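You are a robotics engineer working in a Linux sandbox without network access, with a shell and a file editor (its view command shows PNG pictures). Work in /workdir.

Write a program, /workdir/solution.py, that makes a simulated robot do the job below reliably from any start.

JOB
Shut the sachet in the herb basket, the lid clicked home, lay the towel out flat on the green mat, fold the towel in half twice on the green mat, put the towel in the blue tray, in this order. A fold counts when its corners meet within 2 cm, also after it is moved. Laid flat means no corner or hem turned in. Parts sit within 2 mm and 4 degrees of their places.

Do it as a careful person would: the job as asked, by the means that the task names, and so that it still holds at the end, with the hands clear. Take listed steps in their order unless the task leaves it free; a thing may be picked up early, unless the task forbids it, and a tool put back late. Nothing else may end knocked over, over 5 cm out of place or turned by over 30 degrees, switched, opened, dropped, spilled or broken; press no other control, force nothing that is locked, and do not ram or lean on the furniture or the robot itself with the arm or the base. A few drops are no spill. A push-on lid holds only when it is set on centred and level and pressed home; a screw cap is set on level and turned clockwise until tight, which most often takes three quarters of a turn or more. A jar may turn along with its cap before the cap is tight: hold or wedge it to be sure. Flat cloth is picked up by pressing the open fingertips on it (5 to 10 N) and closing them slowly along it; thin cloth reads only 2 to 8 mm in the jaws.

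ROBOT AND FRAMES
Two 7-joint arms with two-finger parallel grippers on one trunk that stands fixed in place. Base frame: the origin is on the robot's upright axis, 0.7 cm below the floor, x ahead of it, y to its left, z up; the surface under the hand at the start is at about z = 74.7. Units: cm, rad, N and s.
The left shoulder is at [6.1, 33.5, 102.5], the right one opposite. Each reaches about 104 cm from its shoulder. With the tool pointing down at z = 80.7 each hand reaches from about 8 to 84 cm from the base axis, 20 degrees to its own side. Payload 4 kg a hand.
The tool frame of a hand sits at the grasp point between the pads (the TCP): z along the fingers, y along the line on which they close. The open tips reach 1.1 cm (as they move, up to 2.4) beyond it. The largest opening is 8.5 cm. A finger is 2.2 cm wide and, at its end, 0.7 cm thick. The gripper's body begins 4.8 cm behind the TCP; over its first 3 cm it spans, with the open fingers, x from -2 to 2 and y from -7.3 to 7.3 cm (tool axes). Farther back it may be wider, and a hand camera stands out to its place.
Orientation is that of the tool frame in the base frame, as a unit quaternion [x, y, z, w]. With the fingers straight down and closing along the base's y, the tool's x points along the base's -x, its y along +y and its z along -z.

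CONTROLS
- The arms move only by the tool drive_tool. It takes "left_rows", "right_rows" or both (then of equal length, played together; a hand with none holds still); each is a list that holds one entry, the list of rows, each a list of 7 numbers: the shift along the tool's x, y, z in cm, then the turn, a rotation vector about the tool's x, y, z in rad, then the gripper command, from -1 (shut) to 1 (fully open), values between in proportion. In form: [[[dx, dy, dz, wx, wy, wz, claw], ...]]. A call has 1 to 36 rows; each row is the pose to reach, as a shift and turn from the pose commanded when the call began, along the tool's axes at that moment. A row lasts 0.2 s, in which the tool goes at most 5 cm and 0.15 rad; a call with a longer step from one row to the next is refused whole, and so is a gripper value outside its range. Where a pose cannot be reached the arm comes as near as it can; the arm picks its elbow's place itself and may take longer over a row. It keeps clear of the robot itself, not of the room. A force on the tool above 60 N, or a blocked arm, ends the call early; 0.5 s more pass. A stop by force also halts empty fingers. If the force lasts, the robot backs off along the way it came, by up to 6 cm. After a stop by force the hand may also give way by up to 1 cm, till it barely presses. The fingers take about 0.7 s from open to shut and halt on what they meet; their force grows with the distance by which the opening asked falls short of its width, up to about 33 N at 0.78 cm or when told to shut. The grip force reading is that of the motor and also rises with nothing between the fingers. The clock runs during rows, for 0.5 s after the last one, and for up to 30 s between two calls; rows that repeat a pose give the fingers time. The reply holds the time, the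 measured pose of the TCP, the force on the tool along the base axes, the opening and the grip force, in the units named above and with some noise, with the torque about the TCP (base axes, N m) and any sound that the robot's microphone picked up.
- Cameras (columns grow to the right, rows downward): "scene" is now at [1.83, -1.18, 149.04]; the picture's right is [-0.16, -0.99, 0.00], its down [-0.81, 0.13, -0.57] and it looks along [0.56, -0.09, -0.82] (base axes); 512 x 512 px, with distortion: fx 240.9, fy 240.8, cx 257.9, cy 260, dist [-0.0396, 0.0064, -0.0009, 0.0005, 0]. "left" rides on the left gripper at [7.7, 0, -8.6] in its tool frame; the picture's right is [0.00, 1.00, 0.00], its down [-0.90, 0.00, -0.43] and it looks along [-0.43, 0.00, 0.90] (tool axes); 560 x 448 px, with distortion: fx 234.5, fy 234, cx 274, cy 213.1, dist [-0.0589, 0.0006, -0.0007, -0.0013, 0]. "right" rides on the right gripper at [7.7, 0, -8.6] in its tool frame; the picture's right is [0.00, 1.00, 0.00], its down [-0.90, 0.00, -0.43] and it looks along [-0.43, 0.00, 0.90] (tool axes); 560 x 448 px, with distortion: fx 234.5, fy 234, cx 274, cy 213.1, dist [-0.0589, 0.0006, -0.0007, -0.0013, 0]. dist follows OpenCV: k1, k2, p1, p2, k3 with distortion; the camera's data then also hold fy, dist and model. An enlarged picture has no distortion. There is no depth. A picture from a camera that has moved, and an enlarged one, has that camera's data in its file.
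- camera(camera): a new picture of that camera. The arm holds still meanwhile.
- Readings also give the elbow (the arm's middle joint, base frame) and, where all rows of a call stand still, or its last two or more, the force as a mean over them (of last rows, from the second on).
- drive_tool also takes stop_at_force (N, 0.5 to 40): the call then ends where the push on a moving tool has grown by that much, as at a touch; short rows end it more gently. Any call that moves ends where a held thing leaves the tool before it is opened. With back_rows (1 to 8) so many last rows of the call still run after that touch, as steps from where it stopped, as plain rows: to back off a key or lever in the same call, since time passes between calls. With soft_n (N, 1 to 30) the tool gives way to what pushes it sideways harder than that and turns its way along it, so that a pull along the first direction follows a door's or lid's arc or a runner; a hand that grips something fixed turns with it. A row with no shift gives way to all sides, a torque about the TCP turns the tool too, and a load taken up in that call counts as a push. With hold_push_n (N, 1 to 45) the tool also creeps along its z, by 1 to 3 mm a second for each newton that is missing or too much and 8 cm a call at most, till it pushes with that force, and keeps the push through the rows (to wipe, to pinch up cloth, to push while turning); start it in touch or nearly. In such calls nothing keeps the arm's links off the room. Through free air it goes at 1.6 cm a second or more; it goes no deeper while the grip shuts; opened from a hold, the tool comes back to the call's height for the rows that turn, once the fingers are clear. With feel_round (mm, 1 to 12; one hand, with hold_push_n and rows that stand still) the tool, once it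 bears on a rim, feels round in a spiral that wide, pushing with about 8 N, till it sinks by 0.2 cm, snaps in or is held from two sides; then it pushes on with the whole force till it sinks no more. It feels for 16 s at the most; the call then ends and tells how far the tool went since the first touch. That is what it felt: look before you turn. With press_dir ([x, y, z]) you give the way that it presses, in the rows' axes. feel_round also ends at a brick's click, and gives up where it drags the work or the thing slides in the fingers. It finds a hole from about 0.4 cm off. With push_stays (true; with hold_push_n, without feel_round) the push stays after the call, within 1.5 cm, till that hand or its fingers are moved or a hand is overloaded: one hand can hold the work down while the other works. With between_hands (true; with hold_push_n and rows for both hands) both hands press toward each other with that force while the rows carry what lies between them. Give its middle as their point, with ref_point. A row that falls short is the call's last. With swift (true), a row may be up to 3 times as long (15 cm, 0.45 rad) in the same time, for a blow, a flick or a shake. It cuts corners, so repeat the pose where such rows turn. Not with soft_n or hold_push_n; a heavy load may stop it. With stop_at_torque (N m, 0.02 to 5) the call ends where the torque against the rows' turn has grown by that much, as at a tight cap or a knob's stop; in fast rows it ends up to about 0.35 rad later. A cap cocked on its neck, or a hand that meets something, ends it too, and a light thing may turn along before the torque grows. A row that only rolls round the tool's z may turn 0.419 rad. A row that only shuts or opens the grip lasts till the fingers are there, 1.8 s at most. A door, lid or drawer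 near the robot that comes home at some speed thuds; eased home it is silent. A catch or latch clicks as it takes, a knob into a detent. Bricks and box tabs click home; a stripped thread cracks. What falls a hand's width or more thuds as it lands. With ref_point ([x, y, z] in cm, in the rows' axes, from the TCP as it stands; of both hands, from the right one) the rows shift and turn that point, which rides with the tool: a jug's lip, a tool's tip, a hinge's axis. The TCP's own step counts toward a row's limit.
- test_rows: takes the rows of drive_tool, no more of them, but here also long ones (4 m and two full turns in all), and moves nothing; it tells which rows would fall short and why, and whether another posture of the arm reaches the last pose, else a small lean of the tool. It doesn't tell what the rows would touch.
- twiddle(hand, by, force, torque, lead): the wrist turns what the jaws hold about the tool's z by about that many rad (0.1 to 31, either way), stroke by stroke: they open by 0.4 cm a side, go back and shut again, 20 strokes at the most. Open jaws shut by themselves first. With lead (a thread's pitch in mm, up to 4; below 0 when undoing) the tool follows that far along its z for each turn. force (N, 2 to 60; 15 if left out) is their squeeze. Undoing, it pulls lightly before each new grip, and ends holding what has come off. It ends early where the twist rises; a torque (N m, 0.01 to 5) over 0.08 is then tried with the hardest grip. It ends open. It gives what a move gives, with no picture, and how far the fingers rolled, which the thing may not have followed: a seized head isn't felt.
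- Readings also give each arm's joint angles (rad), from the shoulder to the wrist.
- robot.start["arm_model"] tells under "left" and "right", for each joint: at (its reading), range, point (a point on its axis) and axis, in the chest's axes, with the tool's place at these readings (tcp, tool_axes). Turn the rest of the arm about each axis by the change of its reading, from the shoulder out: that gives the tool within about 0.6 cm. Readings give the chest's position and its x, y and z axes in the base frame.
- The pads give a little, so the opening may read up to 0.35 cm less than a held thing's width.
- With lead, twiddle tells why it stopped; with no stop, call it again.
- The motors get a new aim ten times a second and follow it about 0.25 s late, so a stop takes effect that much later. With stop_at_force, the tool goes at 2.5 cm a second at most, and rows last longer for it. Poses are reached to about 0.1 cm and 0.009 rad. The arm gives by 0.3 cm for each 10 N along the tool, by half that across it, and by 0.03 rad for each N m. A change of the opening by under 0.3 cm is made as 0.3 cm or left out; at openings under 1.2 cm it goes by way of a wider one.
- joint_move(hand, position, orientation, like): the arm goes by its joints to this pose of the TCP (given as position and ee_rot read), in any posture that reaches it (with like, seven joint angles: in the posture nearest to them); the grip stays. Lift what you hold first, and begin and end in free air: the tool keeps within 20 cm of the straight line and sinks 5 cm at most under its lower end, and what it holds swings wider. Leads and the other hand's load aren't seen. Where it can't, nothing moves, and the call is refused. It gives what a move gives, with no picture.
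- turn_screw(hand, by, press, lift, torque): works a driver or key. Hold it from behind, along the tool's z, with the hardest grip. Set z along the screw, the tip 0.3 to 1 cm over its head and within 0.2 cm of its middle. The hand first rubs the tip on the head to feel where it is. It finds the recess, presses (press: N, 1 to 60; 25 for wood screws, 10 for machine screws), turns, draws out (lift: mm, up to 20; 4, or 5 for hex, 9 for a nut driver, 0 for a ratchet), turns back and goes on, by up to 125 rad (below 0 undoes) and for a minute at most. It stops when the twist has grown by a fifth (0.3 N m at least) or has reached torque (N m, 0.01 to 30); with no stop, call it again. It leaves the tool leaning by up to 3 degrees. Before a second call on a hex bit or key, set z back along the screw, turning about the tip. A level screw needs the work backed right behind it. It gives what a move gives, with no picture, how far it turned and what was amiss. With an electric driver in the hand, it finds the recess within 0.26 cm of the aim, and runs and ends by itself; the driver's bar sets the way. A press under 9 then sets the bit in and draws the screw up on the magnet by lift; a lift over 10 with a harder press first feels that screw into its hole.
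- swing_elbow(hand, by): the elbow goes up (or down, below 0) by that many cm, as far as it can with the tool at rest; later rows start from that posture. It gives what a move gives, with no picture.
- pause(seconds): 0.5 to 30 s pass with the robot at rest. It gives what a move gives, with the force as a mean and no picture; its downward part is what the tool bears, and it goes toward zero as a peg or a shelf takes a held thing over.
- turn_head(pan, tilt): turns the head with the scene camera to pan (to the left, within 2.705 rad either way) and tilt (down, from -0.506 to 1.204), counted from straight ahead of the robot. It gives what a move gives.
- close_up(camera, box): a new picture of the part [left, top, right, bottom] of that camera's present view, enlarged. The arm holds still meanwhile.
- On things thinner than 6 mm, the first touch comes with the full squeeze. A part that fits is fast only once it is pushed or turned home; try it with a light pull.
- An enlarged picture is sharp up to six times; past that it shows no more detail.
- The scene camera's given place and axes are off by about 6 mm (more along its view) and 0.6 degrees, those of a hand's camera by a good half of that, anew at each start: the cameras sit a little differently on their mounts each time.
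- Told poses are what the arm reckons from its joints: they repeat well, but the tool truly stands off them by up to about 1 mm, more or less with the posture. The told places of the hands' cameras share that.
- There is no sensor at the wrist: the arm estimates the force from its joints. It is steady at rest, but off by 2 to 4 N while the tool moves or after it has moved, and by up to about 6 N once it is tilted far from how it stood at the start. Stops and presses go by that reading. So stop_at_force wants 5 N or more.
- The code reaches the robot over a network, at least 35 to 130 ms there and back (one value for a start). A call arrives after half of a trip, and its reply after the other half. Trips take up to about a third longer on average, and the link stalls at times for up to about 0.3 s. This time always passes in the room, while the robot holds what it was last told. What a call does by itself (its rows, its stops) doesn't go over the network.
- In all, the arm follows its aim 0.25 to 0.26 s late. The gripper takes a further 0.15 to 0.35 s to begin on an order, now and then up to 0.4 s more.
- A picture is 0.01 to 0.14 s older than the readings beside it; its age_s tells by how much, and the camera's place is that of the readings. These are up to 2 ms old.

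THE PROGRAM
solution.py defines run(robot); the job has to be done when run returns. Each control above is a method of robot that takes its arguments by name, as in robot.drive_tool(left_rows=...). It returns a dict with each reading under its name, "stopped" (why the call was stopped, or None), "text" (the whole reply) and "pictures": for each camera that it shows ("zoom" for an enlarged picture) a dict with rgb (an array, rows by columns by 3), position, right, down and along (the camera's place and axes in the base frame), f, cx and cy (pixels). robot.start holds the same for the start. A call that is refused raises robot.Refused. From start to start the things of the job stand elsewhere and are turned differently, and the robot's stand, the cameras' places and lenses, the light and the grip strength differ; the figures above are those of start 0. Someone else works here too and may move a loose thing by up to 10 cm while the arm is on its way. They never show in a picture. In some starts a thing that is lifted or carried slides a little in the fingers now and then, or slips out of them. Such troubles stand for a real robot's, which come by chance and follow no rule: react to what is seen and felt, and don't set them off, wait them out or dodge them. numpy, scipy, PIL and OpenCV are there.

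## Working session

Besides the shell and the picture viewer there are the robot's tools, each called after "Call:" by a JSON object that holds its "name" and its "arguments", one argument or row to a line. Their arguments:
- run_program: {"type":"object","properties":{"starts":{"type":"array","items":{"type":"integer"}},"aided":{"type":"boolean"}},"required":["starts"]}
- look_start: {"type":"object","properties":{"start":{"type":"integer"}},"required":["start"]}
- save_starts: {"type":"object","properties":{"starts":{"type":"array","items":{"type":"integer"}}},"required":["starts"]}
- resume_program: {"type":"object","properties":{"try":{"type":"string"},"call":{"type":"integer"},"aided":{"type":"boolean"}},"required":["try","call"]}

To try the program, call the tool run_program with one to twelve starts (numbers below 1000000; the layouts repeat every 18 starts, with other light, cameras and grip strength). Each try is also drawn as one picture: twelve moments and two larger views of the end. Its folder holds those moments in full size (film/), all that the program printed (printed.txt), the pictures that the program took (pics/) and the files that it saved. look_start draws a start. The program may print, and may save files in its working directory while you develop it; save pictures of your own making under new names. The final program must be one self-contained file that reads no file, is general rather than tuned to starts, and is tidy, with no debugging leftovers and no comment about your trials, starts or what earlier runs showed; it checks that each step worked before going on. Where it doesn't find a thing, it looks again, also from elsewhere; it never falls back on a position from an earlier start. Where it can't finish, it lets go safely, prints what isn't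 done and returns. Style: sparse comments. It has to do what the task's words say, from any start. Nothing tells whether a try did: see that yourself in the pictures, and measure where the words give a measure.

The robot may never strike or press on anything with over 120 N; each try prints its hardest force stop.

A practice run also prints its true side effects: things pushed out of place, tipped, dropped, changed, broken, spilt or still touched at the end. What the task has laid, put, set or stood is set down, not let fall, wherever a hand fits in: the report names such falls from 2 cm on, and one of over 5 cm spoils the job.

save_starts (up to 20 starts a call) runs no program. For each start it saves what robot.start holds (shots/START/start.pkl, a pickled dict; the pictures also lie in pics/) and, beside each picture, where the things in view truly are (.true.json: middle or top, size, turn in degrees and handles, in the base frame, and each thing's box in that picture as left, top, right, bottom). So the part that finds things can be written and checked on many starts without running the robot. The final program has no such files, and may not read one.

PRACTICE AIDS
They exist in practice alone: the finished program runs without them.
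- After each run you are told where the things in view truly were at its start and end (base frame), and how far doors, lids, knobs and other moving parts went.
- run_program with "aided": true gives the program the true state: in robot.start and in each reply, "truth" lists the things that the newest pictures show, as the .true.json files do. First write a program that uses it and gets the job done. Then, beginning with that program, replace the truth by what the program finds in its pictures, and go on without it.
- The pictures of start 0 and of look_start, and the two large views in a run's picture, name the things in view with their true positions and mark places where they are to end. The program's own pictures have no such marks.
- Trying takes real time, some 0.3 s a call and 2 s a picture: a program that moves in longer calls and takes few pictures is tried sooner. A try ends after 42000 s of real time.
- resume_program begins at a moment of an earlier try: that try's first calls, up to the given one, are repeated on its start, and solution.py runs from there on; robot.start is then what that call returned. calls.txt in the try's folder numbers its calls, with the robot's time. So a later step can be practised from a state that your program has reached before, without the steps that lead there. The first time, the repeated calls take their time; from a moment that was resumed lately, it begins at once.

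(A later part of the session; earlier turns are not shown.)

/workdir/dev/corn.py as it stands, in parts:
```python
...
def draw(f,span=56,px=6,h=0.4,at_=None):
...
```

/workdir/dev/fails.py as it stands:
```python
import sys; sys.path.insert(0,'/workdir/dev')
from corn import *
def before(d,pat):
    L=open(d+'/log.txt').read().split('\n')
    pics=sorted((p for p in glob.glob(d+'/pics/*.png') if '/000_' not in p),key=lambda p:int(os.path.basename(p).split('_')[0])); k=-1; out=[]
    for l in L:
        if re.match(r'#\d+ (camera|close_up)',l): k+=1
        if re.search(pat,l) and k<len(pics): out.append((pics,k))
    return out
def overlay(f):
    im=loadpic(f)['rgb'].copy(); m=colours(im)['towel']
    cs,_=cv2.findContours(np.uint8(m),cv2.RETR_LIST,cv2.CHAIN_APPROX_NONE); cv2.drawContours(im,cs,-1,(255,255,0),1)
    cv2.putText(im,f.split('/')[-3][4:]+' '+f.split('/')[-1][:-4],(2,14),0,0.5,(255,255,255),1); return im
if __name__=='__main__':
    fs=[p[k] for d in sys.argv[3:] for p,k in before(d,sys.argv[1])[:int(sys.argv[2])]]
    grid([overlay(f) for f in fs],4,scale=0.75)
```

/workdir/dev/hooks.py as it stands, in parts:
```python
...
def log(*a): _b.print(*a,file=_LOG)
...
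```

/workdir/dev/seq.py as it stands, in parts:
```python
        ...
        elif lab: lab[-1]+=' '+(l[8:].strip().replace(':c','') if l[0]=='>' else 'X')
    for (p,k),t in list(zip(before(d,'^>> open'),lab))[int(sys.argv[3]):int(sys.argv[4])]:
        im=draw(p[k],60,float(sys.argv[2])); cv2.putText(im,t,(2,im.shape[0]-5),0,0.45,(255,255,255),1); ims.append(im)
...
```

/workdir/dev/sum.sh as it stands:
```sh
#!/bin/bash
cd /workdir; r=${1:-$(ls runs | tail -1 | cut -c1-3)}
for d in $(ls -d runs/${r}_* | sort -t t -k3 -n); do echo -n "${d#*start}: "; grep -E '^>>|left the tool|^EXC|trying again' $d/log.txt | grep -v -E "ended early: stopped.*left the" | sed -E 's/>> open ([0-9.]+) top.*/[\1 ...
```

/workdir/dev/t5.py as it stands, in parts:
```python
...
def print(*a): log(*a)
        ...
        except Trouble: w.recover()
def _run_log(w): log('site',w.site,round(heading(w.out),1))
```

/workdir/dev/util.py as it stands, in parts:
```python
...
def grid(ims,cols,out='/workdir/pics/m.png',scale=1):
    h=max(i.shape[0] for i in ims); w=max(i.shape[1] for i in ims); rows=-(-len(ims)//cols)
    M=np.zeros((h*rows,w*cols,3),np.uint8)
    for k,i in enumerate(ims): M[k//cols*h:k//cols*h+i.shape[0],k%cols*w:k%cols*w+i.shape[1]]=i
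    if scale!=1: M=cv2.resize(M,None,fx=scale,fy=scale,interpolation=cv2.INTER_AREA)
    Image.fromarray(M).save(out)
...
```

Call:
{"name": "run_program", "arguments": {
  "starts": [0,1,2,3,4,5,6,8,11,14,15,16],
  "aided": true
}}

```text
start 0: the program ran to its end; ended at 586 s after 265 calls; force stops 0; side effects: face towel is still touched; picture: runs/051_start0/film.png
truly, at the start (base frame, cm): herb sachet middle [60.9, -36.9, 76.7], turned -93.0 degrees; basket lid middle [61.1, -29.1, 76.5], turned -93.0 degrees; towel middle [52.4, 12.3, 77.1], its own corners [[62.6, 17.8, 77.7], [58.8, 6.2, 75.0], [58.5, 8.2, 75.6], [40.7, 23.3, 75.0]], 26% lying open; green mat top [67.2, -9.9, 74.7], turned -93.0 degrees; return tray top [48.0, -36.0, 75.1], turned -93.0 degrees; blue tray middle [48.0, -36.0, 76.5], turned -93.0 degrees; herb basket middle [60.8, -44.3, 77.3], turned -93.0 degrees
truly, at the end (base frame, cm): herb sachet middle [60.9, -36.9, 76.7], turned -93.0 degrees; basket lid middle [61.1, -29.1, 76.5], turned -93.0 degrees; towel middle [53.0, 9.5, 75.2], its own corners [[42.8, 30.4, 75.6], [69.6, 27.2, 75.0], [63.7, -12.2, 75.4], [39.3, -7.7, 76.6]], 93% lying open; green mat top [67.2, -9.9, 74.7], turned -93.0 degrees; return tray top [48.0, -36.0, 75.1], turned -93.0 degrees; blue tray middle [48.0, -36.0, 76.5], turned -93.0 degrees; herb basket middle [60.8, -44.3, 77.3], turned -93.0 degrees

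start 1: the program ran to its end; ended at 588 s after 244 calls; force stops 0; side effects: face towel is still touched; picture: runs/051_start1/film.png
truly, at the start (base frame, cm): herb sachet middle [33.9, -28.2, 76.1], turned 101.0 degrees; basket lid middle [35.7, -35.8, 75.9], turned 101.0 degrees; towel middle [43.0, 25.1, 76.2], its own corners [[53.8, 22.5, 74.6], [47.9, 16.4, 74.4], [45.1, 18.1, 76.0], [43.7, 36.5, 74.4]], 27% lying open; green mat top [61.9, -2.5, 74.1], turned -92.0 degrees; return tray top [46.7, -25.9, 74.5], turned 101.0 degrees; blue tray middle [46.7, -25.9, 75.9], turned 101.0 degrees; herb basket middle [32.3, -21.0, 76.7], turned 101.0 degrees
truly, at the end (base frame, cm): herb sachet middle [33.9, -28.2, 76.1], turned 101.0 degrees; basket lid middle [35.7, -35.8, 75.9], turned 101.0 degrees; towel middle [50.3, 23.5, 75.4], its own corners [[42.3, 3.0, 74.5], [50.4, 23.5, 74.4], [56.0, 44.9, 74.4], [47.8, 32.4, 74.4]], 42% lying open; green mat top [61.9, -2.5, 74.1], turned -92.0 degrees; return tray top [46.7, -25.9, 74.5], turned 101.0 degrees; herb basket middle [32.3, -21.0, 76.7], turned 101.0 degrees; blue tray middle [46.7, -25.9, 75.9], turned 101.0 degrees

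start 2: the program ran to its end; ended at 631 s after 274 calls; force stops 0; side effects: face towel is still touched; picture: runs/051_start2/film.png
truly, at the start (base frame, cm): herb sachet middle [55.7, -39.2, 76.4], turned -91.0 degrees; basket lid middle [55.6, -31.4, 76.1], turned -91.0 degrees; towel middle [41.4, 19.8, 76.5], its own corners [[53.0, 18.3, 74.8], [46.6, 11.0, 74.7], [43.9, 13.1, 77.2], [40.5, 34.1, 74.6]], 27% lying open; green mat top [61.2, -12.0, 74.4], turned -91.0 degrees; return tray top [42.7, -38.7, 74.8], turned -91.0 degrees; blue tray middle [42.7, -38.7, 76.1], turned -91.0 degrees; herb basket middle [55.7, -46.6, 77.0], turned -91.0 degrees
truly, at the end (base frame, cm): herb sachet middle [55.7, -39.2, 76.4], turned -91.0 degrees; basket lid middle [55.6, -31.4, 76.1], turned -91.0 degrees; towel middle [47.6, 10.9, 75.1], its own corners [[39.3, 27.9, 74.7], [68.5, 23.9, 74.7], [38.8, 14.9, 74.6], [35.5, -10.9, 74.8]], 60% lying open; green mat top [61.2, -12.0, 74.4], turned -91.0 degrees; return tray top [42.7, -38.7, 74.8], turned -91.0 degrees; blue tray middle [42.7, -38.7, 76.1], turned -91.0 degrees; herb basket middle [55.7, -46.6, 77.0], turned -91.0 degrees

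start 3: the program ran to its end; ended at 598 s after 270 calls; force stops 0; side effects: face towel is still touched; picture: runs/051_start3/film.png
truly, at the start (base frame, cm): herb sachet middle [73.7, -30.9, 75.3], turned -76.0 degrees; basket lid middle [71.6, -23.4, 75.0], turned -76.0 degrees; towel middle [51.8, 21.3, 75.4], its own corners [[63.2, 22.2, 73.6], [58.4, 14.3, 73.6], [55.8, 15.3, 75.2], [49.5, 33.4, 73.5]], 27% lying open; green mat top [71.9, -3.2, 73.3], turned -76.0 degrees; return tray top [61.0, -33.8, 73.7], turned -76.0 degrees; blue tray middle [61.0, -33.8, 75.0], turned -76.0 degrees; herb basket middle [75.7, -38.0, 75.9], turned -76.0 degrees
truly, at the end (base frame, cm): herb sachet middle [73.7, -30.9, 75.3], turned -76.0 degrees; basket lid middle [71.6, -23.4, 75.0], turned -76.0 degrees; towel middle [56.2, 22.1, 74.5], its own corners [[64.0, 35.3, 74.1], [59.3, 38.4, 75.2], [58.3, 0.9, 74.8], [64.0, 7.9, 76.6]], 35% lying open; green mat top [71.9, -3.2, 73.3], turned -76.0 degrees; return tray top [61.0, -33.8, 73.7], turned -76.0 degrees; blue tray middle [61.0, -33.8, 75.0], turned -76.0 degrees; herb basket middle [75.7, -38.0, 75.9], turned -76.0 degrees

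start 4: the program ran to its end; ended at 607 s after 277 calls; force stops 0; side effects: face towel is still touched; picture: runs/051_start4/film.png
truly, at the start (base frame, cm): herb sachet middle [60.4, -33.5, 76.7], turned -103.0 degrees; basket lid middle [62.0, -25.9, 76.4], turned -103.0 degrees; towel middle [59.0, 21.9, 77.0], its own corners [[70.1, 23.7, 77.0], [65.2, 14.4, 75.0], [65.2, 15.7, 75.5], [53.0, 33.9, 75.0]], 25% lying open; green mat top [71.5, -8.1, 74.7], turned -103.0 degrees; return tray top [47.8, -30.3, 75.1], turned -103.0 degrees; blue tray middle [47.8, -30.3, 76.4], turned -103.0 degrees; herb basket middle [58.9, -40.8, 77.3], turned -103.0 degrees
truly, at the end (base frame, cm): herb sachet middle [60.4, -33.5, 76.7], turned -103.0 degrees; basket lid middle [62.0, -25.9, 76.4], turned -103.0 degrees; towel middle [58.2, 17.0, 76.1], its own corners [[64.0, 33.3, 78.1], [60.5, 12.2, 78.0], [59.8, 3.4, 75.0], [60.2, -0.6, 75.6]], 36% lying open; green mat top [71.5, -8.1, 74.7], turned -103.0 degrees; return tray top [47.8, -30.3, 75.1], turned -103.0 degrees; blue tray middle [47.8, -30.3, 76.4], turned -103.0 degrees; herb basket middle [58.9, -40.8, 77.3], turned -103.0 degrees; knurled nut middle [50.7, -78.8, 83.8], turned -103.0 degrees; pump head middle [49.7, -82.9, 81.5], turned -103.0 degrees

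start 5: the program ran to its end; ended at 589 s after 275 calls; force stops 0; side effects: face towel is still touched; picture: runs/051_start5/film.png
truly, at the start (base frame, cm): herb sachet middle [65.0, -36.1, 76.5], turned -7.0 degrees; basket lid middle [57.3, -35.3, 76.2], turned -7.0 degrees; towel middle [41.6, 4.1, 76.8], its own corners [[51.3, 8.1, 75.5], [48.9, -1.1, 74.8], [48.0, 0.7, 77.5], [35.2, 16.4, 75.1]], 24% lying open; green mat top [70.6, -17.7, 74.5], turned -76.0 degrees; return tray top [63.2, -48.9, 74.9], turned -7.0 degrees; blue tray middle [63.2, -48.9, 76.2], turned -7.0 degrees; herb basket middle [72.4, -36.8, 77.1], turned -7.0 degrees
truly, at the end (base frame, cm): herb sachet middle [65.0, -36.1, 76.5], turned -7.0 degrees; basket lid middle [57.3, -35.3, 76.2], turned -7.0 degrees; towel middle [59.4, 2.5, 75.6], its own corners [[51.7, -5.0, 74.8], [68.0, -17.6, 74.9], [50.2, 15.4, 75.0], [69.2, 24.6, 76.7]], 45% lying open; green mat top [70.6, -17.7, 74.5], turned -76.0 degrees; herb basket middle [72.4, -36.8, 77.1], turned -7.0 degrees; blue tray middle [63.2, -48.9, 76.2], turned -7.0 degrees

start 6: the program ran to its end; ended at 602 s after 255 calls; force stops 0; side effects: face towel is still touched; picture: runs/051_start6/film.png
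truly, at the start (base frame, cm): herb sachet middle [46.9, -44.9, 76.3], turned 144.0 degrees; basket lid middle [53.3, -49.3, 76.1], turned 144.0 degrees; towel middle [44.7, 14.6, 76.5], its own corners [[56.0, 16.6, 74.7], [50.7, 7.1, 74.6], [49.8, 9.5, 77.7], [41.0, 28.4, 74.6]], 27% lying open; green mat top [67.0, -8.7, 74.3], turned -84.0 degrees; return tray top [54.9, -34.6, 74.7], turned 144.0 degrees; herb basket middle [40.8, -40.6, 76.9], turned 144.0 degrees; blue tray middle [54.9, -34.6, 76.1], turned 144.0 degrees
truly, at the end (base frame, cm): herb sachet middle [46.9, -44.9, 76.3], turned 144.0 degrees; basket lid middle [53.3, -49.3, 76.1], turned 144.0 degrees; towel middle [53.5, 13.9, 74.7], its own corners [[69.9, 31.1, 74.7], [40.8, 34.4, 75.6], [36.8, -3.2, 74.7], [66.0, -6.4, 75.0]], 93% lying open; green mat top [67.0, -8.7, 74.3], turned -84.0 degrees; return tray top [54.9, -34.6, 74.7], turned 144.0 degrees; herb basket middle [40.8, -40.6, 76.9], turned 144.0 degrees; blue tray middle [54.9, -34.6, 76.1], turned 144.0 degrees

start 8: the program ran to its end; ended at 633 s after 270 calls; force stops 0; side effects: face towel is still touched; picture: runs/051_start8/film.png
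truly, at the start (base frame, cm): herb sachet middle [67.6, -42.3, 76.4], turned -80.0 degrees; basket lid middle [66.0, -34.7, 76.2], turned -80.0 degrees; towel middle [49.1, 15.5, 76.5], its own corners [[60.3, 15.7, 75.2], [55.6, 8.0, 74.7], [52.5, 8.4, 77.2], [45.9, 29.6, 74.7]], 27% lying open; green mat top [67.6, -14.5, 74.4], turned -80.0 degrees; return tray top [54.8, -44.3, 74.8], turned -80.0 degrees; blue tray middle [54.8, -44.3, 76.2], turned -80.0 degrees
truly, at the end (base frame, cm): herb sachet middle [67.6, -42.3, 76.4], turned -80.0 degrees; basket lid middle [66.0, -34.7, 76.2], turned -80.0 degrees; towel middle [55.1, 13.7, 76.2], its own corners [[58.5, 28.8, 75.5], [51.2, 15.0, 74.7], [59.8, 2.4, 74.9], [54.0, -0.8, 74.7]], 32% lying open; green mat top [67.6, -14.5, 74.4], turned -80.0 degrees; return tray top [54.8, -44.3, 74.8], turned -80.0 degrees; blue tray middle [54.8, -44.3, 76.2], turned -80.0 degrees

start 11: the program ran to its end; ended at 598 s after 271 calls; force stops 0; side effects: none; picture: runs/051_start11/film.png
truly, at the start (base frame, cm): herb sachet middle [51.7, -45.1, 76.5], turned -167.0 degrees; basket lid middle [59.3, -43.2, 76.2], turned -167.0 degrees; towel middle [46.3, 14.5, 76.8], its own corners [[56.4, 17.2, 76.7], [52.5, 8.0, 74.8], [53.3, 10.6, 75.7], [37.1, 27.1, 74.8]], 24% lying open; green mat top [61.7, -6.3, 74.5], turned -86.0 degrees; return tray top [49.1, -32.3, 74.9], turned -167.0 degrees; blue tray middle [49.1, -32.3, 76.2], turned -167.0 degrees; herb basket middle [44.5, -46.9, 77.1], turned -167.0 degrees
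truly, at the end (base frame, cm): herb sachet middle [51.7, -45.1, 76.5], turned -167.0 degrees; basket lid middle [59.3, -43.2, 76.2], turned -167.0 degrees; towel middle [57.0, 23.9, 75.7], its own corners [[48.6, 13.6, 75.0], [58.8, 11.9, 75.1], [48.7, 23.1, 75.4], [50.0, 44.6, 75.4]], 42% lying open; green mat top [61.7, -6.3, 74.5], turned -86.0 degrees; return tray top [49.1, -32.3, 74.9], turned -167.0 degrees; herb basket middle [44.5, -46.9, 77.1], turned -167.0 degrees; blue tray middle [49.1, -32.3, 76.2], turned -167.0 degrees

start 14: the program ran to its end; ended at 636 s after 302 calls; force stops 0; side effects: face towel is still touched; picture: runs/051_start14/film.png
truly, at the start (base frame, cm): herb sachet middle [60.2, -30.2, 75.5], turned -85.0 degrees; basket lid middle [59.3, -22.4, 75.3], turned -85.0 degrees; towel middle [38.9, 26.6, 75.7], its own corners [[48.9, 31.5, 76.9], [45.5, 20.4, 73.8], [45.3, 23.4, 75.3], [30.2, 37.5, 74.0]], 26% lying open; green mat top [62.9, -2.5, 73.5], turned -85.0 degrees; return tray top [47.2, -31.0, 73.9], turned -85.0 degrees; blue tray middle [47.2, -31.0, 75.3], turned -85.0 degrees; herb basket middle [61.0, -37.5, 76.1], turned -85.0 degrees
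truly, at the end (base frame, cm): herb sachet middle [60.2, -30.2, 75.5], turned -85.0 degrees; basket lid middle [59.3, -22.4, 75.3], turned -85.0 degrees; towel middle [58.8, 17.9, 74.2], its own corners [[64.7, 41.9, 74.3], [41.2, 24.7, 74.4], [63.9, -7.2, 74.1], [50.2, 13.4, 74.3]], 58% lying open; green mat top [62.9, -2.5, 73.5], turned -85.0 degrees; return tray top [47.2, -31.0, 73.9], turned -85.0 degrees; blue tray middle [47.2, -31.0, 75.3], turned -85.0 degrees; herb basket middle [61.0, -37.5, 76.1], turned -85.0 degrees

start 15: the program ran to its end; ended at 594 s after 236 calls; force stops 0; side effects: face towel is still touched; picture: runs/051_start15/film.png
truly, at the start (base frame, cm): herb sachet middle [35.4, -50.6, 75.0], turned 122.0 degrees; basket lid middle [39.7, -57.1, 74.8], turned 122.0 degrees; towel middle [50.2, 9.6, 75.1], its own corners [[61.2, 8.2, 73.3], [55.7, 1.6, 73.3], [52.6, 2.2, 74.6], [49.3, 23.2, 73.3]], 27% lying open; green mat top [62.4, -17.6, 73.0], turned -92.0 degrees; return tray top [46.6, -44.0, 73.4], turned 122.0 degrees; blue tray middle [46.6, -44.0, 74.8], turned 122.0 degrees; herb basket middle [31.3, -44.4, 75.6], turned 122.0 degrees
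truly, at the end (base frame, cm): herb sachet middle [35.4, -50.6, 75.0], turned 122.0 degrees; basket lid middle [39.7, -57.1, 74.8], turned 122.0 degrees; towel middle [57.9, 10.4, 74.8], its own corners [[62.6, -5.8, 74.7], [52.8, -5.0, 73.3], [68.7, 23.1, 73.4], [57.0, 21.6, 73.3]], 36% lying open; green mat top [62.4, -17.6, 73.0], turned -92.0 degrees; return tray top [46.6, -44.0, 73.4], turned 122.0 degrees; herb basket middle [31.3, -44.4, 75.6], turned 122.0 degrees; blue tray middle [46.6, -44.0, 74.8], turned 122.0 degrees

start 16: the program ran to its end; ended at 564 s after 264 calls; force stops 0; side effects: face towel is still touched; picture: runs/051_start16/film.png
truly, at the start (base frame, cm): herb sachet middle [72.4, -42.7, 75.9], turned -99.0 degrees; basket lid middle [73.4, -34.9, 75.7], turned -99.0 degrees; towel middle [41.6, 22.2, 76.2], its own corners [[52.9, 23.0, 74.8], [48.4, 14.9, 74.2], [45.6, 15.9, 75.9], [39.1, 34.5, 74.5]], 26% lying open; green mat top [68.4, -7.0, 73.9], turned -81.0 degrees; return tray top [59.6, -40.4, 74.3], turned -99.0 degrees; blue tray middle [59.6, -40.4, 75.7], turned -99.0 degrees
truly, at the end (base frame, cm): herb sachet middle [72.4, -42.7, 75.9], turned -99.0 degrees; basket lid middle [73.4, -34.9, 75.7], turned -99.0 degrees; towel middle [53.5, 9.9, 74.3], its own corners [[38.7, -9.0, 74.3], [68.3, -9.1, 75.2], [68.1, 28.6, 74.3], [38.7, 27.7, 75.3]], 93% lying open; green mat top [68.4, -7.0, 73.9], turned -81.0 degrees; return tray top [59.6, -40.4, 74.3], turned -99.0 degrees; blue tray middle [59.6, -40.4, 75.7], turned -99.0 degrees
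```

```bash
cd /workdir && cat > dev/var.py <<'E'
import re,sys,glob,collections,numpy as np
def acts(r):
    out=[]
    for d in sorted(glob.glob(f'runs/{r}_*')):
        cur=None;n=-1
        for l in open(d+'/log.txt'):
            if l.startswith('@@ seen'):
                p=l.split(); seen=(float(p[2]),[(int(a),float(b),float(c)) for a,b,c in (x.split(':') for x in p[3:])]); n+=1
                if cur: cur['after']=seen; out.append(cur)
                prev=cur; cur=dict(d=d,n=n,before=seen,kind='none',take=[],err='')
                if prev: prev['next']=cur
            elif cur is None: continue
            elif l.startswith('@@ var'): cur['var']=[int(x) for x in l.split()[2:]]
            elif l.startswith('>> take'): cur['take']=[(int(a),float(b)) for a,b in re.findall(r'c(\d)\+([\d.]+)',l)]
            elif l.startswith('@@'): cur['kind']=l.split()[1]
            elif l.startswith('>> crumple'): cur['kind']='flat'
            elif 'trying again' in l and 'flat yet' not in l: cur['err']=l.strip()[:60]
    return out
if __name__=='__main__':
    A=sum((acts(r) for r in sys.argv[1:]),[])
    print(collections.Counter(a['kind'] for a in A)); print(collections.Counter((a['err'],len(a['take'])) for a in A if a['err']))
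    for v in sorted({a['var'][0] for a in A}):
        for true in (1,0):
            B=[a for a in A if a['kind']=='drag' and a['var'][0]==v and (a['take'][0][1]<2.2)==true]
            if B: print('drag var',v,'true grip',true,'n',len(B),'tail',np.mean([any(c[2]<-5 for c in a['after'][1]) for a in B]).round(2),'lead',np.mean([any(c[2]>18 for c in a['after'][1]) for a in B]).round(2),'corners',np.mean([len(a['after'][1]) for a in B]).round(2),'open',np.mean([a['after'][0] for a in B]).round(2),collections.Counter(a['next']['kind']+'*'*all(t[1]<2.2 for t in a['next']['take']) for a in B))
    for v in sorted({a['var'][1] for a in A}):
        B=[a for a in A if a['kind']=='diagonal' and a['var'][1]==v]
        if B: print('diag var',v,'n',len(B),'corners',np.mean([len(a['after'][1]) for a in B]).round(2),'open',np.mean([a['after'][0] for a in B]).round(2),collections.Counter(a['next']['kind']+'*'*all(t[1]<2.2 for t in a['next']['take']) for a in B))
    print('edge',[(a['before'][0],a['after'][0]) for a in A if a['kind']=='edge'])
E
python3 dev/var.py 051; dev/sum.sh 051 | sed -E 's/the towel doesn.t lie flat yet; trying again//g; s/EXC.*//'
```

```text
Counter({'drag': 112, 'edge': 31, 'diagonal': 29, 'flat': 15, 'none': 10})
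Counter({("the towel isn't where it was; trying again", 0): 5, ("the towel isn't in the fingers; trying again", 1): 2, ("the towel isn't in the fingers; trying again", 2): 2, ('a move ended early: out of reach; trying again', 1): 1})
drag var 0 true grip 1 n 35 tail 0.77 lead 0.86 corners 2.14 open 0.46 Counter({'diagonal*': 16, 'drag*': 6, 'drag': 4, 'none*': 4, 'diagonal': 4, 'edge*': 1})
drag var 0 true grip 0 n 29 tail 0.69 lead 0.59 corners 1.69 open 0.4 Counter({'drag*': 13, 'drag': 9, 'diagonal': 3, 'none*': 2, 'none': 2})
drag var 1 true grip 1 n 30 tail 0.5 lead 0.67 corners 2.1 open 0.38 Counter({'drag*': 14, 'drag': 9, 'diagonal*': 3, 'diagonal': 2, 'none*': 2})
drag var 1 true grip 0 n 18 tail 0.28 lead 0.39 corners 1.78 open 0.39 Counter({'drag*': 10, 'drag': 6, 'none': 1, 'diagonal': 1})
diag var 0 n 16 corners 2.75 open 0.62 Counter({'edge*': 9, 'drag*': 7})
diag var 1 n 13 corners 3.0 open 0.58 Counter({'edge*': 10, 'drag*': 2, 'none*': 1})
edge [(0.48, 1.0), (0.68, 1.0), (0.52, 0.99), (0.99, 0.98), (0.98, 1.0), (0.56, 0.5), (0.5, 0.53), (0.56, 1.0), (0.69, 1.0), (0.71, 1.0), (0.68, 1.0), (0.57, 0.62), (0.62, 0.89), (0.89, 1.0), (0.78, 1.0), (0.57, 0.56), (0.56, 0.6), (0.75, 1.0), (0.57, 1.0), (0.55, 0.6), (0.6, 0.86), (0.86, 0.98), (0.98, 0.99), (0.5, 1.0), (1.0, 1.0), (0.53, 0.47), (0.47, 0.5), (0.65, 1.0), (0.62, 0.99), (0.74, 1.0), (0.59, 1.0)]
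0: [0.26] l3 [0.51] l3 r1 [0.48] l3 r0 [1.0] crumple [0.22] l2 [0.38] l1+14.2 [0.33] MOVED [0.33] l3+10.4 [0.43] l1+4.7 [0.45] l1+3.4 r3 [0.68] l1 r2 [1.0] crumple [0.23] l1 [0.45] l1 r3+13.3 [0.67] l1 [0.44] l1 r3 [0.6] l0 r3 
1: [0.27] l2+9.9 [0.35] l0 [0.45] l0 r2 [0.52] l0 r3 [0.99] l1+2.6 r2 [0.98] l0 r3 [1.0] crumple [0.25] l1+7.7 [0.34] l3 [0.29] l1+12.3 [0.36] l3+5.5 a move ended early: out of reach; trying again [0.19] l0+5.0 EMPTY [0.2] l0+7.8 [0.43] l0+9.1 [0.32] l2 [0.44] l2 r0 
2: [0.27] l2+10.0 [0.4] l0 [0.39] l3 [0.49] l1 [0.53] l1 r3 [0.6] l3 [0.39] l3 r1 [0.78] l2 r1  [1.0] crumple [0.22] l1+7.6 [0.53] l2 [0.52] l2 r0+6.3 [0.59] l3 [0.38] l1 [0.67] l1 r3 [0.57] l0 r3 [0.56] l0 r3  [0.6] l1 
3: [0.27] l2+10.1 [0.41] l0 [0.46] l0 r2+3.7 [0.75] l0 r3 [1.0] crumple [0.2] l2+9.1 [0.35] l0+9.6 [0.45] l1+6.1 r3 [0.57] l0 r3 [1.0] crumple [0.21] l1+12.3 [0.31] l2 [0.43] l0+10.8 [0.5] l3 [0.64] l3 r1+3.3 [0.6] l3 [0.36] l1 [0.36] l2 
4: [0.25] l0 [0.35] l2+5.2 [0.36] l0+11.1 [0.37] l3 [0.54] l3 r1 [0.55] l3 r0 [0.6] l3 r0 [0.86] l3 r0  [0.98] l2 r1 [0.99] crumple [0.25] l2 [0.37] l0+3.0 [0.42] l2+8.1 [0.34] l0+6.0 [0.33] l2 [0.4] l2 r0 SLIP EMPTY [0.31] l0 
5: [0.24] l0 [0.39] l2 [0.42] l2 r0 [0.5] l3 r0 [1.0] l2 r1 [1.0] crumple [0.22] l3+5.8 [0.42] l1 [0.36] l2 [0.35] l0 [0.31] l1 [0.35] l3 [0.5] l3 r1 [0.53] l2 r1  [0.47] l2 r1 [0.5] l3 [0.42] l3 r1 
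6: [0.27] l0+4.7 [0.46] l0+5.2 r2 EMPTY [0.47] l2 [0.5] l2 r0 [0.65] l2 r1 [1.0] crumple [0.23] l0 [0.3] l3 [0.29] l1 [0.34] l0 [0.34] l2+10.6 [0.34] l1+10.5 [0.34] l2 [0.38] l1  [0.48] l1 r3 [0.62] l1 r2 [0.99] 
8: [0.27] l2+9.5 [0.41] l0 [0.37] l3 [0.38] l1+13.2 [0.49] l3+8.6 [0.43] l0 [0.55] l0 r2+2.0 [0.74] l1 r2  [1.0] crumple [0.28] l1+10.5 [0.41] l2 [0.44] l0+5.7 [0.39] l2+3.6 [0.42] l0+7.4 [0.34] l3 [0.59] l3 r0 [1.0] crumple [0.22] l0 
11: [0.24] l3 [0.39] l1+8.1 [0.32] l3+4.2 [0.36] l0+3.9 [0.46] l0 r2+7.8 [0.56] l0 r3 [0.5] l0 r3 [0.53] l0 EMPTY [0.53] l2 [0.38] l1 [0.34] l2+8.9 [0.4] l2+6.6 r0 [0.56] l3 r0 [1.0] crumple [0.21] l1+3.1 [0.42] l3+3.7 [0.48] l1+5.2 [0.47] l3 
14: [0.26] l3 [0.36] l1 [0.49] MOVED [0.49] MOVED [0.49] l3 [0.53] l3 r1 [0.69] l2 r1 [1.0] crumple [0.22] MOVED [0.22] l1+5.2 [0.39] l3 [0.46] MOVED [0.46] l1 [0.38] l1 r3 [0.83] l2 [0.58] l2 r0 [0.71] l2 r1 [1.0] crumple [0.21] l0+5.1 [0.4] l0+5.4 r2 
15: [0.27] l2+9.6 [0.45] l0 [0.39] l0 r2 [0.32] l3 [0.32] l1 [0.47] l3 [0.38] l1 [0.4] l2  [0.44] l1+12.3 [0.39] l2 [0.35] l1+5.9 [0.36] l2 [0.42] l2 r0 [0.56] l0 [0.37] l2+5.8 [0.37] l0 
16: [0.26] l2+9.8 [0.36] l1+7.5 [0.35] l2 [0.39] l2 r0 [0.48] l0 [0.51] l0 r2+4.3 [0.55] l1 [0.52] l1 r3+5.3  [0.68] l1 r2 [1.0] crumple [0.21] l0+10.2 [0.41] l2 [0.39] l2 r0 [0.57] l2 r1 [0.62] l3 r0 [0.89] l2 r1 [1.0] 
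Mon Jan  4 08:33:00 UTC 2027
```

```bash
cd /workdir && cat > dev/pick.py <<'E'
import sys; sys.path.insert(0,'/workdir/dev')
from fails import *
from var import acts
# pick.py cols px expr runs : state after the actions for which expr holds
ims=[]
for a in sorted(sum((acts(r) for r in sys.argv[4:]),[]),key=lambda a:a['var'][1]):
    if eval(sys.argv[3]):
        p,k=before(a['d'],'^>> open')[a['n']+1]; n=a['next']
        im=draw(p[k],60,float(sys.argv[2]))[:-30]; cv2.putText(im,f"{a['var']} {a['after'][0]} > {n['kind']} {n.get('after',[''])[0]}",(2,im.shape[0]-5),0,0.45,(255,255,255),1); ims.append(im)
grid(ims,int(sys.argv[1]))
E
python3 dev/pick.py 6 4.2 "a['kind']=='diagonal'" 051; cp pics/m.png pics/m1.png; python3 dev/fails.py "towel isn't where" 4 runs/051_start14 runs/051_start0 runs/050_start5 runs/048_start4
```

```text
Traceback (most recent call last):
  File "/workdir/dev/pick.py", line 9, in <module>
    im=draw(p[k],60,float(sys.argv[2]))[:-30]; cv2.putText(im,f"{a['var']} {a['after'][0]} > {n['kind']} {n.get('after',[''])[0]}",(2,im.shape[0]-5),0,0.45,(255,255,255),1); ims.append(im)
       ~~~~^^^^^^^^^^^^^^^^^^^^^^^^^^^^
  File "/workdir/dev/corn.py", line 17, in draw
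    z,C=truth_for(f); v=View(loadpic(f))
        ~~~~~~~~~^^^
  File "/workdir/dev/corn.py", line 13, in truth_for
    z=float(re.search(r'^z ([\d.]+)',L,re.M).group(1))
            ^^^^^^^^^^^^^^^^^^^^^^^^^^^^^^^^^^^^^^
AttributeError: 'NoneType' object has no attribute 'group'
```

View /workdir/pics/m1.png

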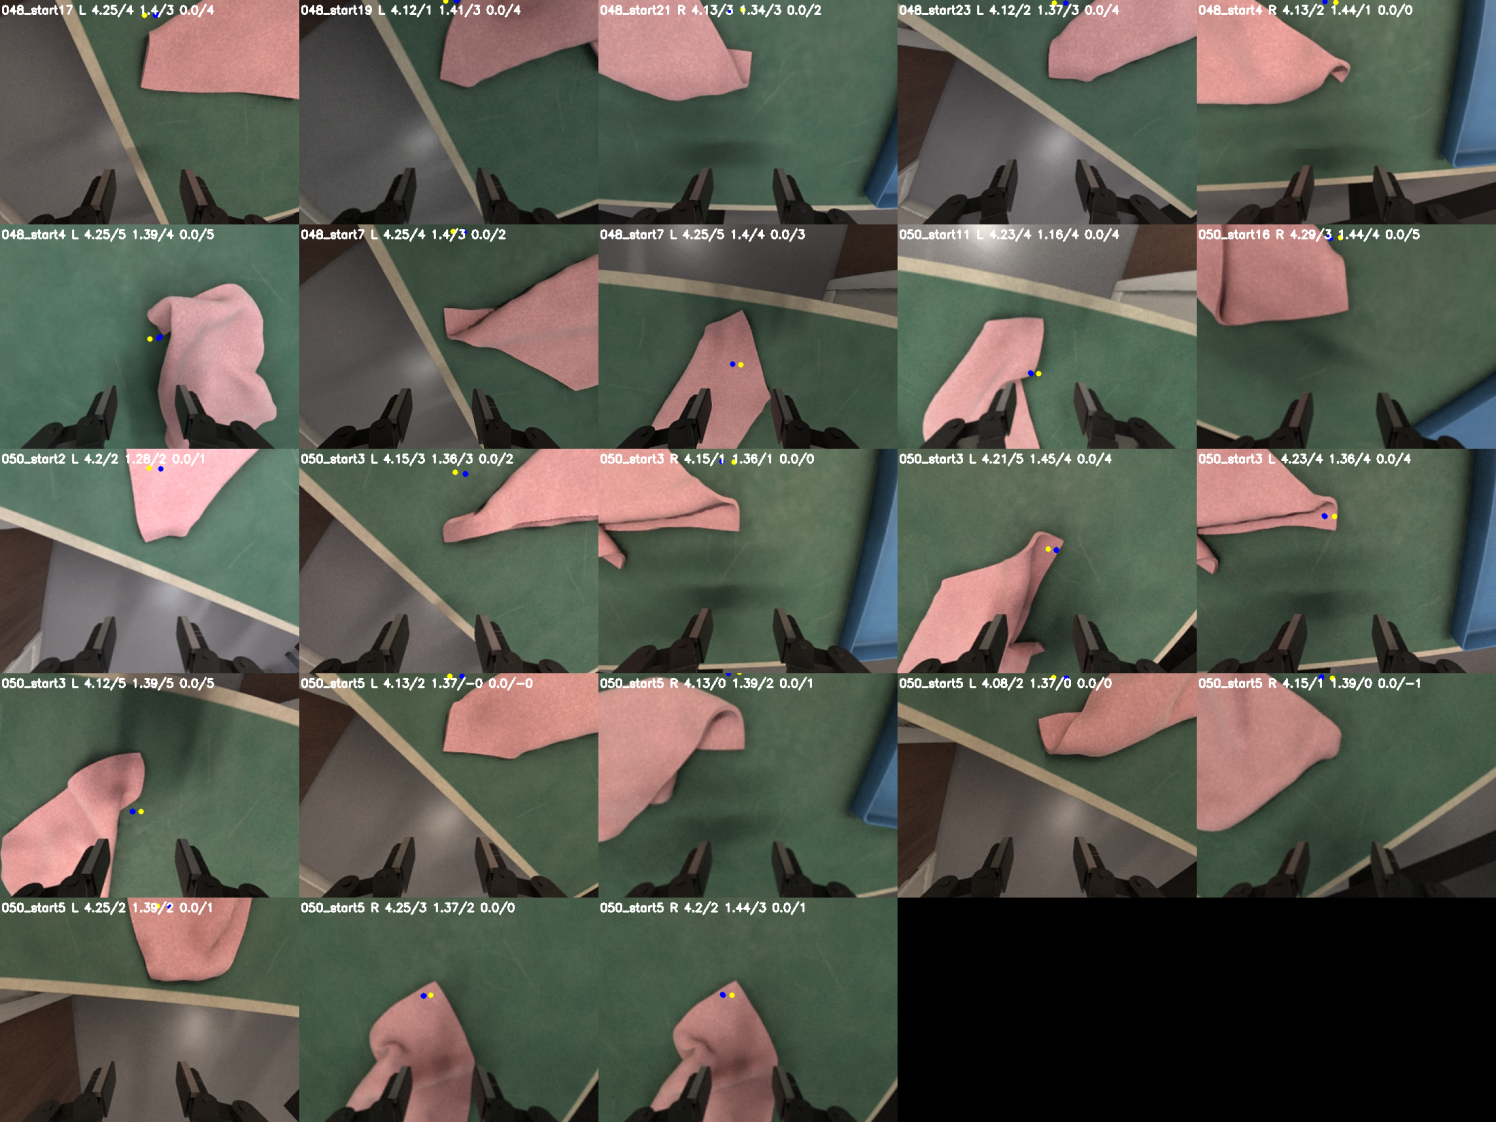

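View /workdir/pics/m.png

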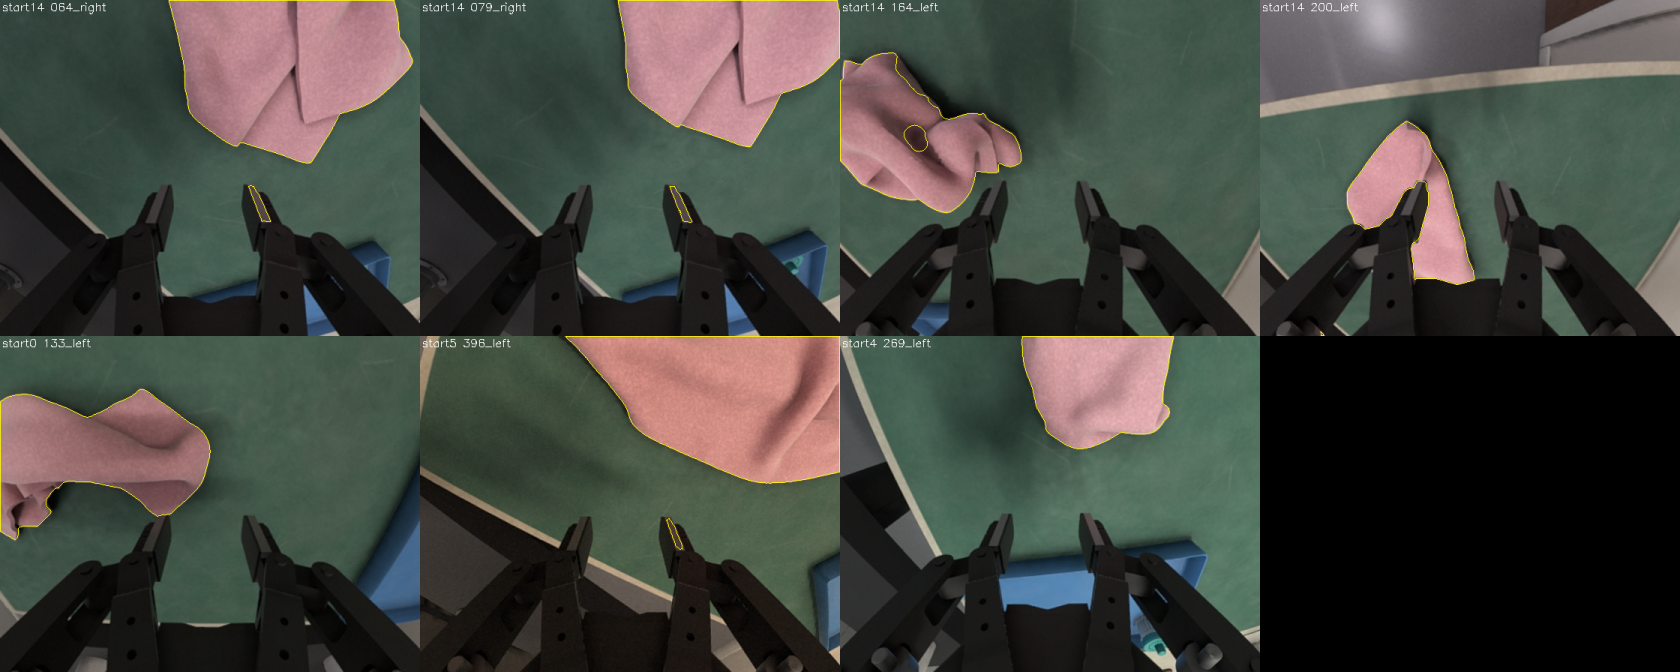

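```bash
cd /workdir && grep -c '^z ' runs/051_*/log.txt | tr '\n' ' '; ls runs | tail -14 | tr '\n' ' '; grep -n "_rdy" solution.py; head -30 runs/051_start0/log.txt | cut -c1-110 | tail -12
```

```text
runs/051_start0/log.txt:0 runs/051_start1/log.txt:0 runs/051_start11/log.txt:0 runs/051_start14/log.txt:0 runs/051_start15/log.txt:0 runs/051_start16/log.txt:0 runs/051_start2/log.txt:0 runs/051_start3/log.txt:0 runs/051_start4/log.txt:0 runs/051_start5/log.txt:0 runs/051_start6/log.txt:0 runs/051_start8/log.txt:0 050_start6 050_start8 051_start0 051_start1 051_start11 051_start14 051_start15 051_start16 051_start2 051_start3 051_start4 051_start5 051_start6 051_start8 #17 camera scene ([[62.6, 17.8, 77.7], [58.8, 6.2, 75.0], [58.5, 8.2, 75.6], [40.7, 23.3, 75.0]], 0.26, 81.3)
site [53. 10.] -0.1
#18 camera scene ([[62.6, 17.8, 77.7], [58.8, 6.2, 75.0], [58.5, 8.2, 75.6], [40.7, 23.3, 75.0]], 0.26, 81.3)
#19 close_up scene ([[62.6, 17.8, 77.7], [58.8, 6.2, 75.0], [58.5, 8.2, 75.6], [40.7, 23.3, 75.0]], 0.26, 81.3
@@ seen 0.26 0:0.6:9 3:0.4:12
@@ var 0 1
>> open 0.26 top 6.6 area 0.25 true [22.74 12.5   2.11 23.35]
#20 t=41.8 | L [38.1, 17.99, 85.77] F[0.5, -0.3, 0.2] o=5.02 g=0.1
#21 camera left ([[62.6, 17.8, 77.7], [58.8, 6.2, 75.0], [58.5, 8.2, 75.6], [40.7, 23.3, 75.0]], 0.26, 81.3)
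corner left 3 err [-0.11  0.01] prior [-0.82  0.67] h 0.3 flaw 0.4
>> take l:c3+0.1
#22 t=43.0 | L [40.72, 21.38, 79.61] F[-1.6, -0.2, 1.1] o=4.22 g=0.0
```

```bash
cd /workdir && ls -la dev/tl.py dev/t1.py && cat dev/t1.py | head -8; for d in runs/051_*; do s=${d#*start}; f=$(ls runs/0{50,48}_start$s/log.txt 2>/dev/null | head -1); grep -m1 '^z ' $f >> $d/log.txt; done; sed -i "s/^def _run_log(w): /def _run_log(w): log('z',round(w.bench.z,2),w.bench.mount_error['left'],w.bench.mount_error['right']); /" dev/t5.py; python3 dev/pick.py 6 4.2 "a['kind']=='diagonal'" 051
```

```text
-rw-r--r-- 1 agent agent  531 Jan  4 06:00 dev/t1.py
-rw-r--r-- 1 agent agent 2924 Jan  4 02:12 dev/tl.py
LIMIT=2200
def _rdy(b,r): log('z',round(b.z,2),b.mount_error['left'],b.mount_error['right'])
around(Bench,'get_ready',None,_rdy)
def _run(w): log('site',w.site,round(heading(w.out),1))
around(TowelWork,'run',_run)
DETAIL=False
def _sq(w,hand,corner,edge):
    w.bench.look('scene'); C=tr(w.bench)[0][w.K]; M=np.array([edge,-left_of(edge)]).T
```

View /workdir/pics/m.png

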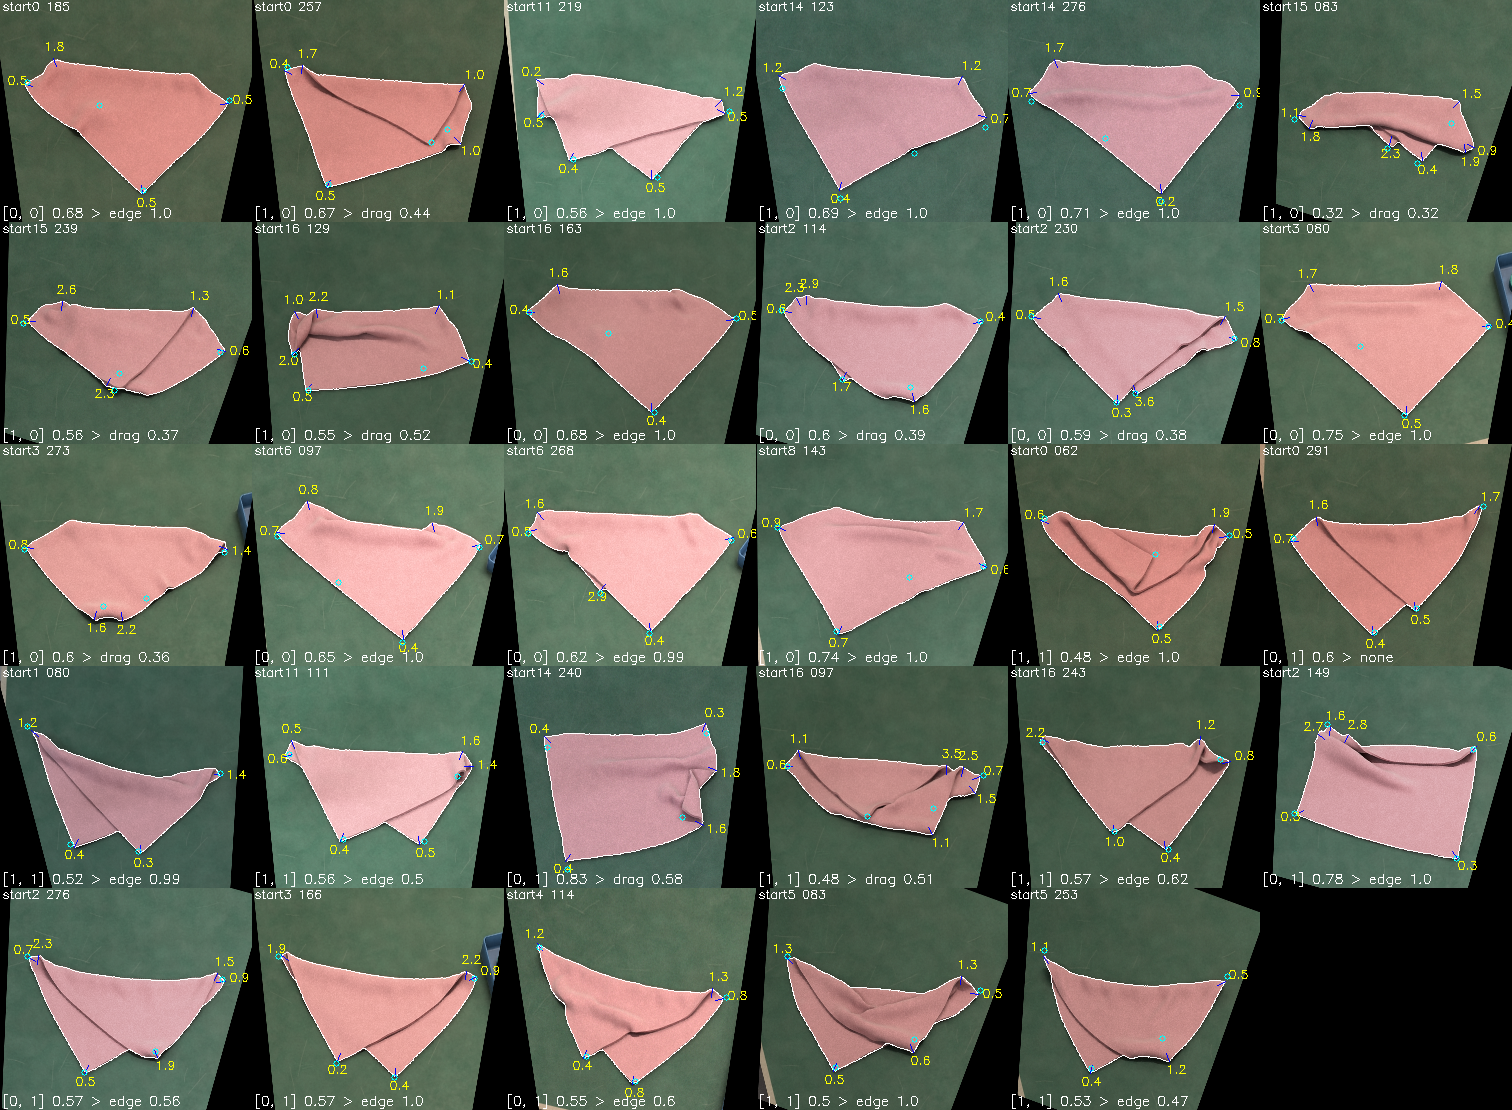

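```bash
cd /workdir && grep -h -E "out of reach|refused" runs/051_*/log.txt | cut -c1-230; grep -B12 -m1 "ended early: out of reach" runs/051_start1/log.txt | cut -c1-120; grep -h '^site' runs/051_*/log.txt | tr '\n' ' '; grep -c '^home' runs/051_*/log.txt | cut -d: -f2 | tr '\n' ' '
```

```text
#179 t=416.4 | L [47.27, 2.24, 126.76] F[-0.1, 0.4, 0.2] o=0.61 g=9.2 left hand out of reach, approached as far as the arm can: row 25 (row 25: joint 6 at its end (1 is at the shoulder); short by 0.9 cm and 0.07 rad)
a move ended early: out of reach; trying again
>> take l:c3+5.5
#174 t=398.1 | L [52.68, 16.39, 79.14] F[1.1, -1.5, -0.4] o=4.24 g=0.1
#175 t=400.5 | L [52.83, 16.26, 76.61] F[0.4, -1.5, 0.7] o=4.24 g=0.3 stopped in row 8 (left hand): FORCE
#176 t=402.7 | L [53.69, 17.0, 76.78] F[0.1, -1.0, 2.0] o=1.41 g=0.0
#177 t=408.4 | L [53.74, 17.04, 76.8] F[1.0, -0.2, 3.06] o=0.63 g=10.9
#178 t=410.8 | L [52.9, 22.12, 101.48] F[-0.4, 0.5, -1.1] o=0.61 g=8.4
#179 t=416.4 | L [47.27, 2.24, 126.76] F[-0.1, 0.4, 0.2] o=0.61 g=9.2 left hand out of reach, approached as far as the a
#180 t=421.3 | L [46.02, 3.27, 80.35] F[0.4, 0.3, 1.5] o=0.61 g=8.4
#181 t=423.5 | L [45.99, 3.28, 80.32] F[0.37, 0.11, 1.26] o=5.04 g=0.0 | R [33.03, -50.12, 103.98] F[-0.48, -0.21, 0.4] 
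#182 t=430.8 | L [33.01, 49.95, 104.04] F[0.8, 0.0, -0.7] o=8.36 g=0.1
home left [-1.48  0.96 -2.06  1.81 -2.3  -1.81  2.26]
#183 t=449.9 | L [33.02, 50.04, 103.93] F[0.6, 0.4, -0.2] o=8.36 g=0.1
a move ended early: out of reach; trying again
site [53. 10.] -0.1 site [48. 20.] -0.2 site [52. 18.] -0.1 site [52. 16.] -0.1 site [52.  4.] -0.1 site [54. 10.] -0.0 site [52.  8.] -0.1 site [55. 10.] -0.0 site [55. 10.] -0.2 site [52.  2.] -0.1 site [53. 14.] -0.1 site [52.  4.] -0.1 4 3 2 2 3 3 3 2 3 5 3 5 
```

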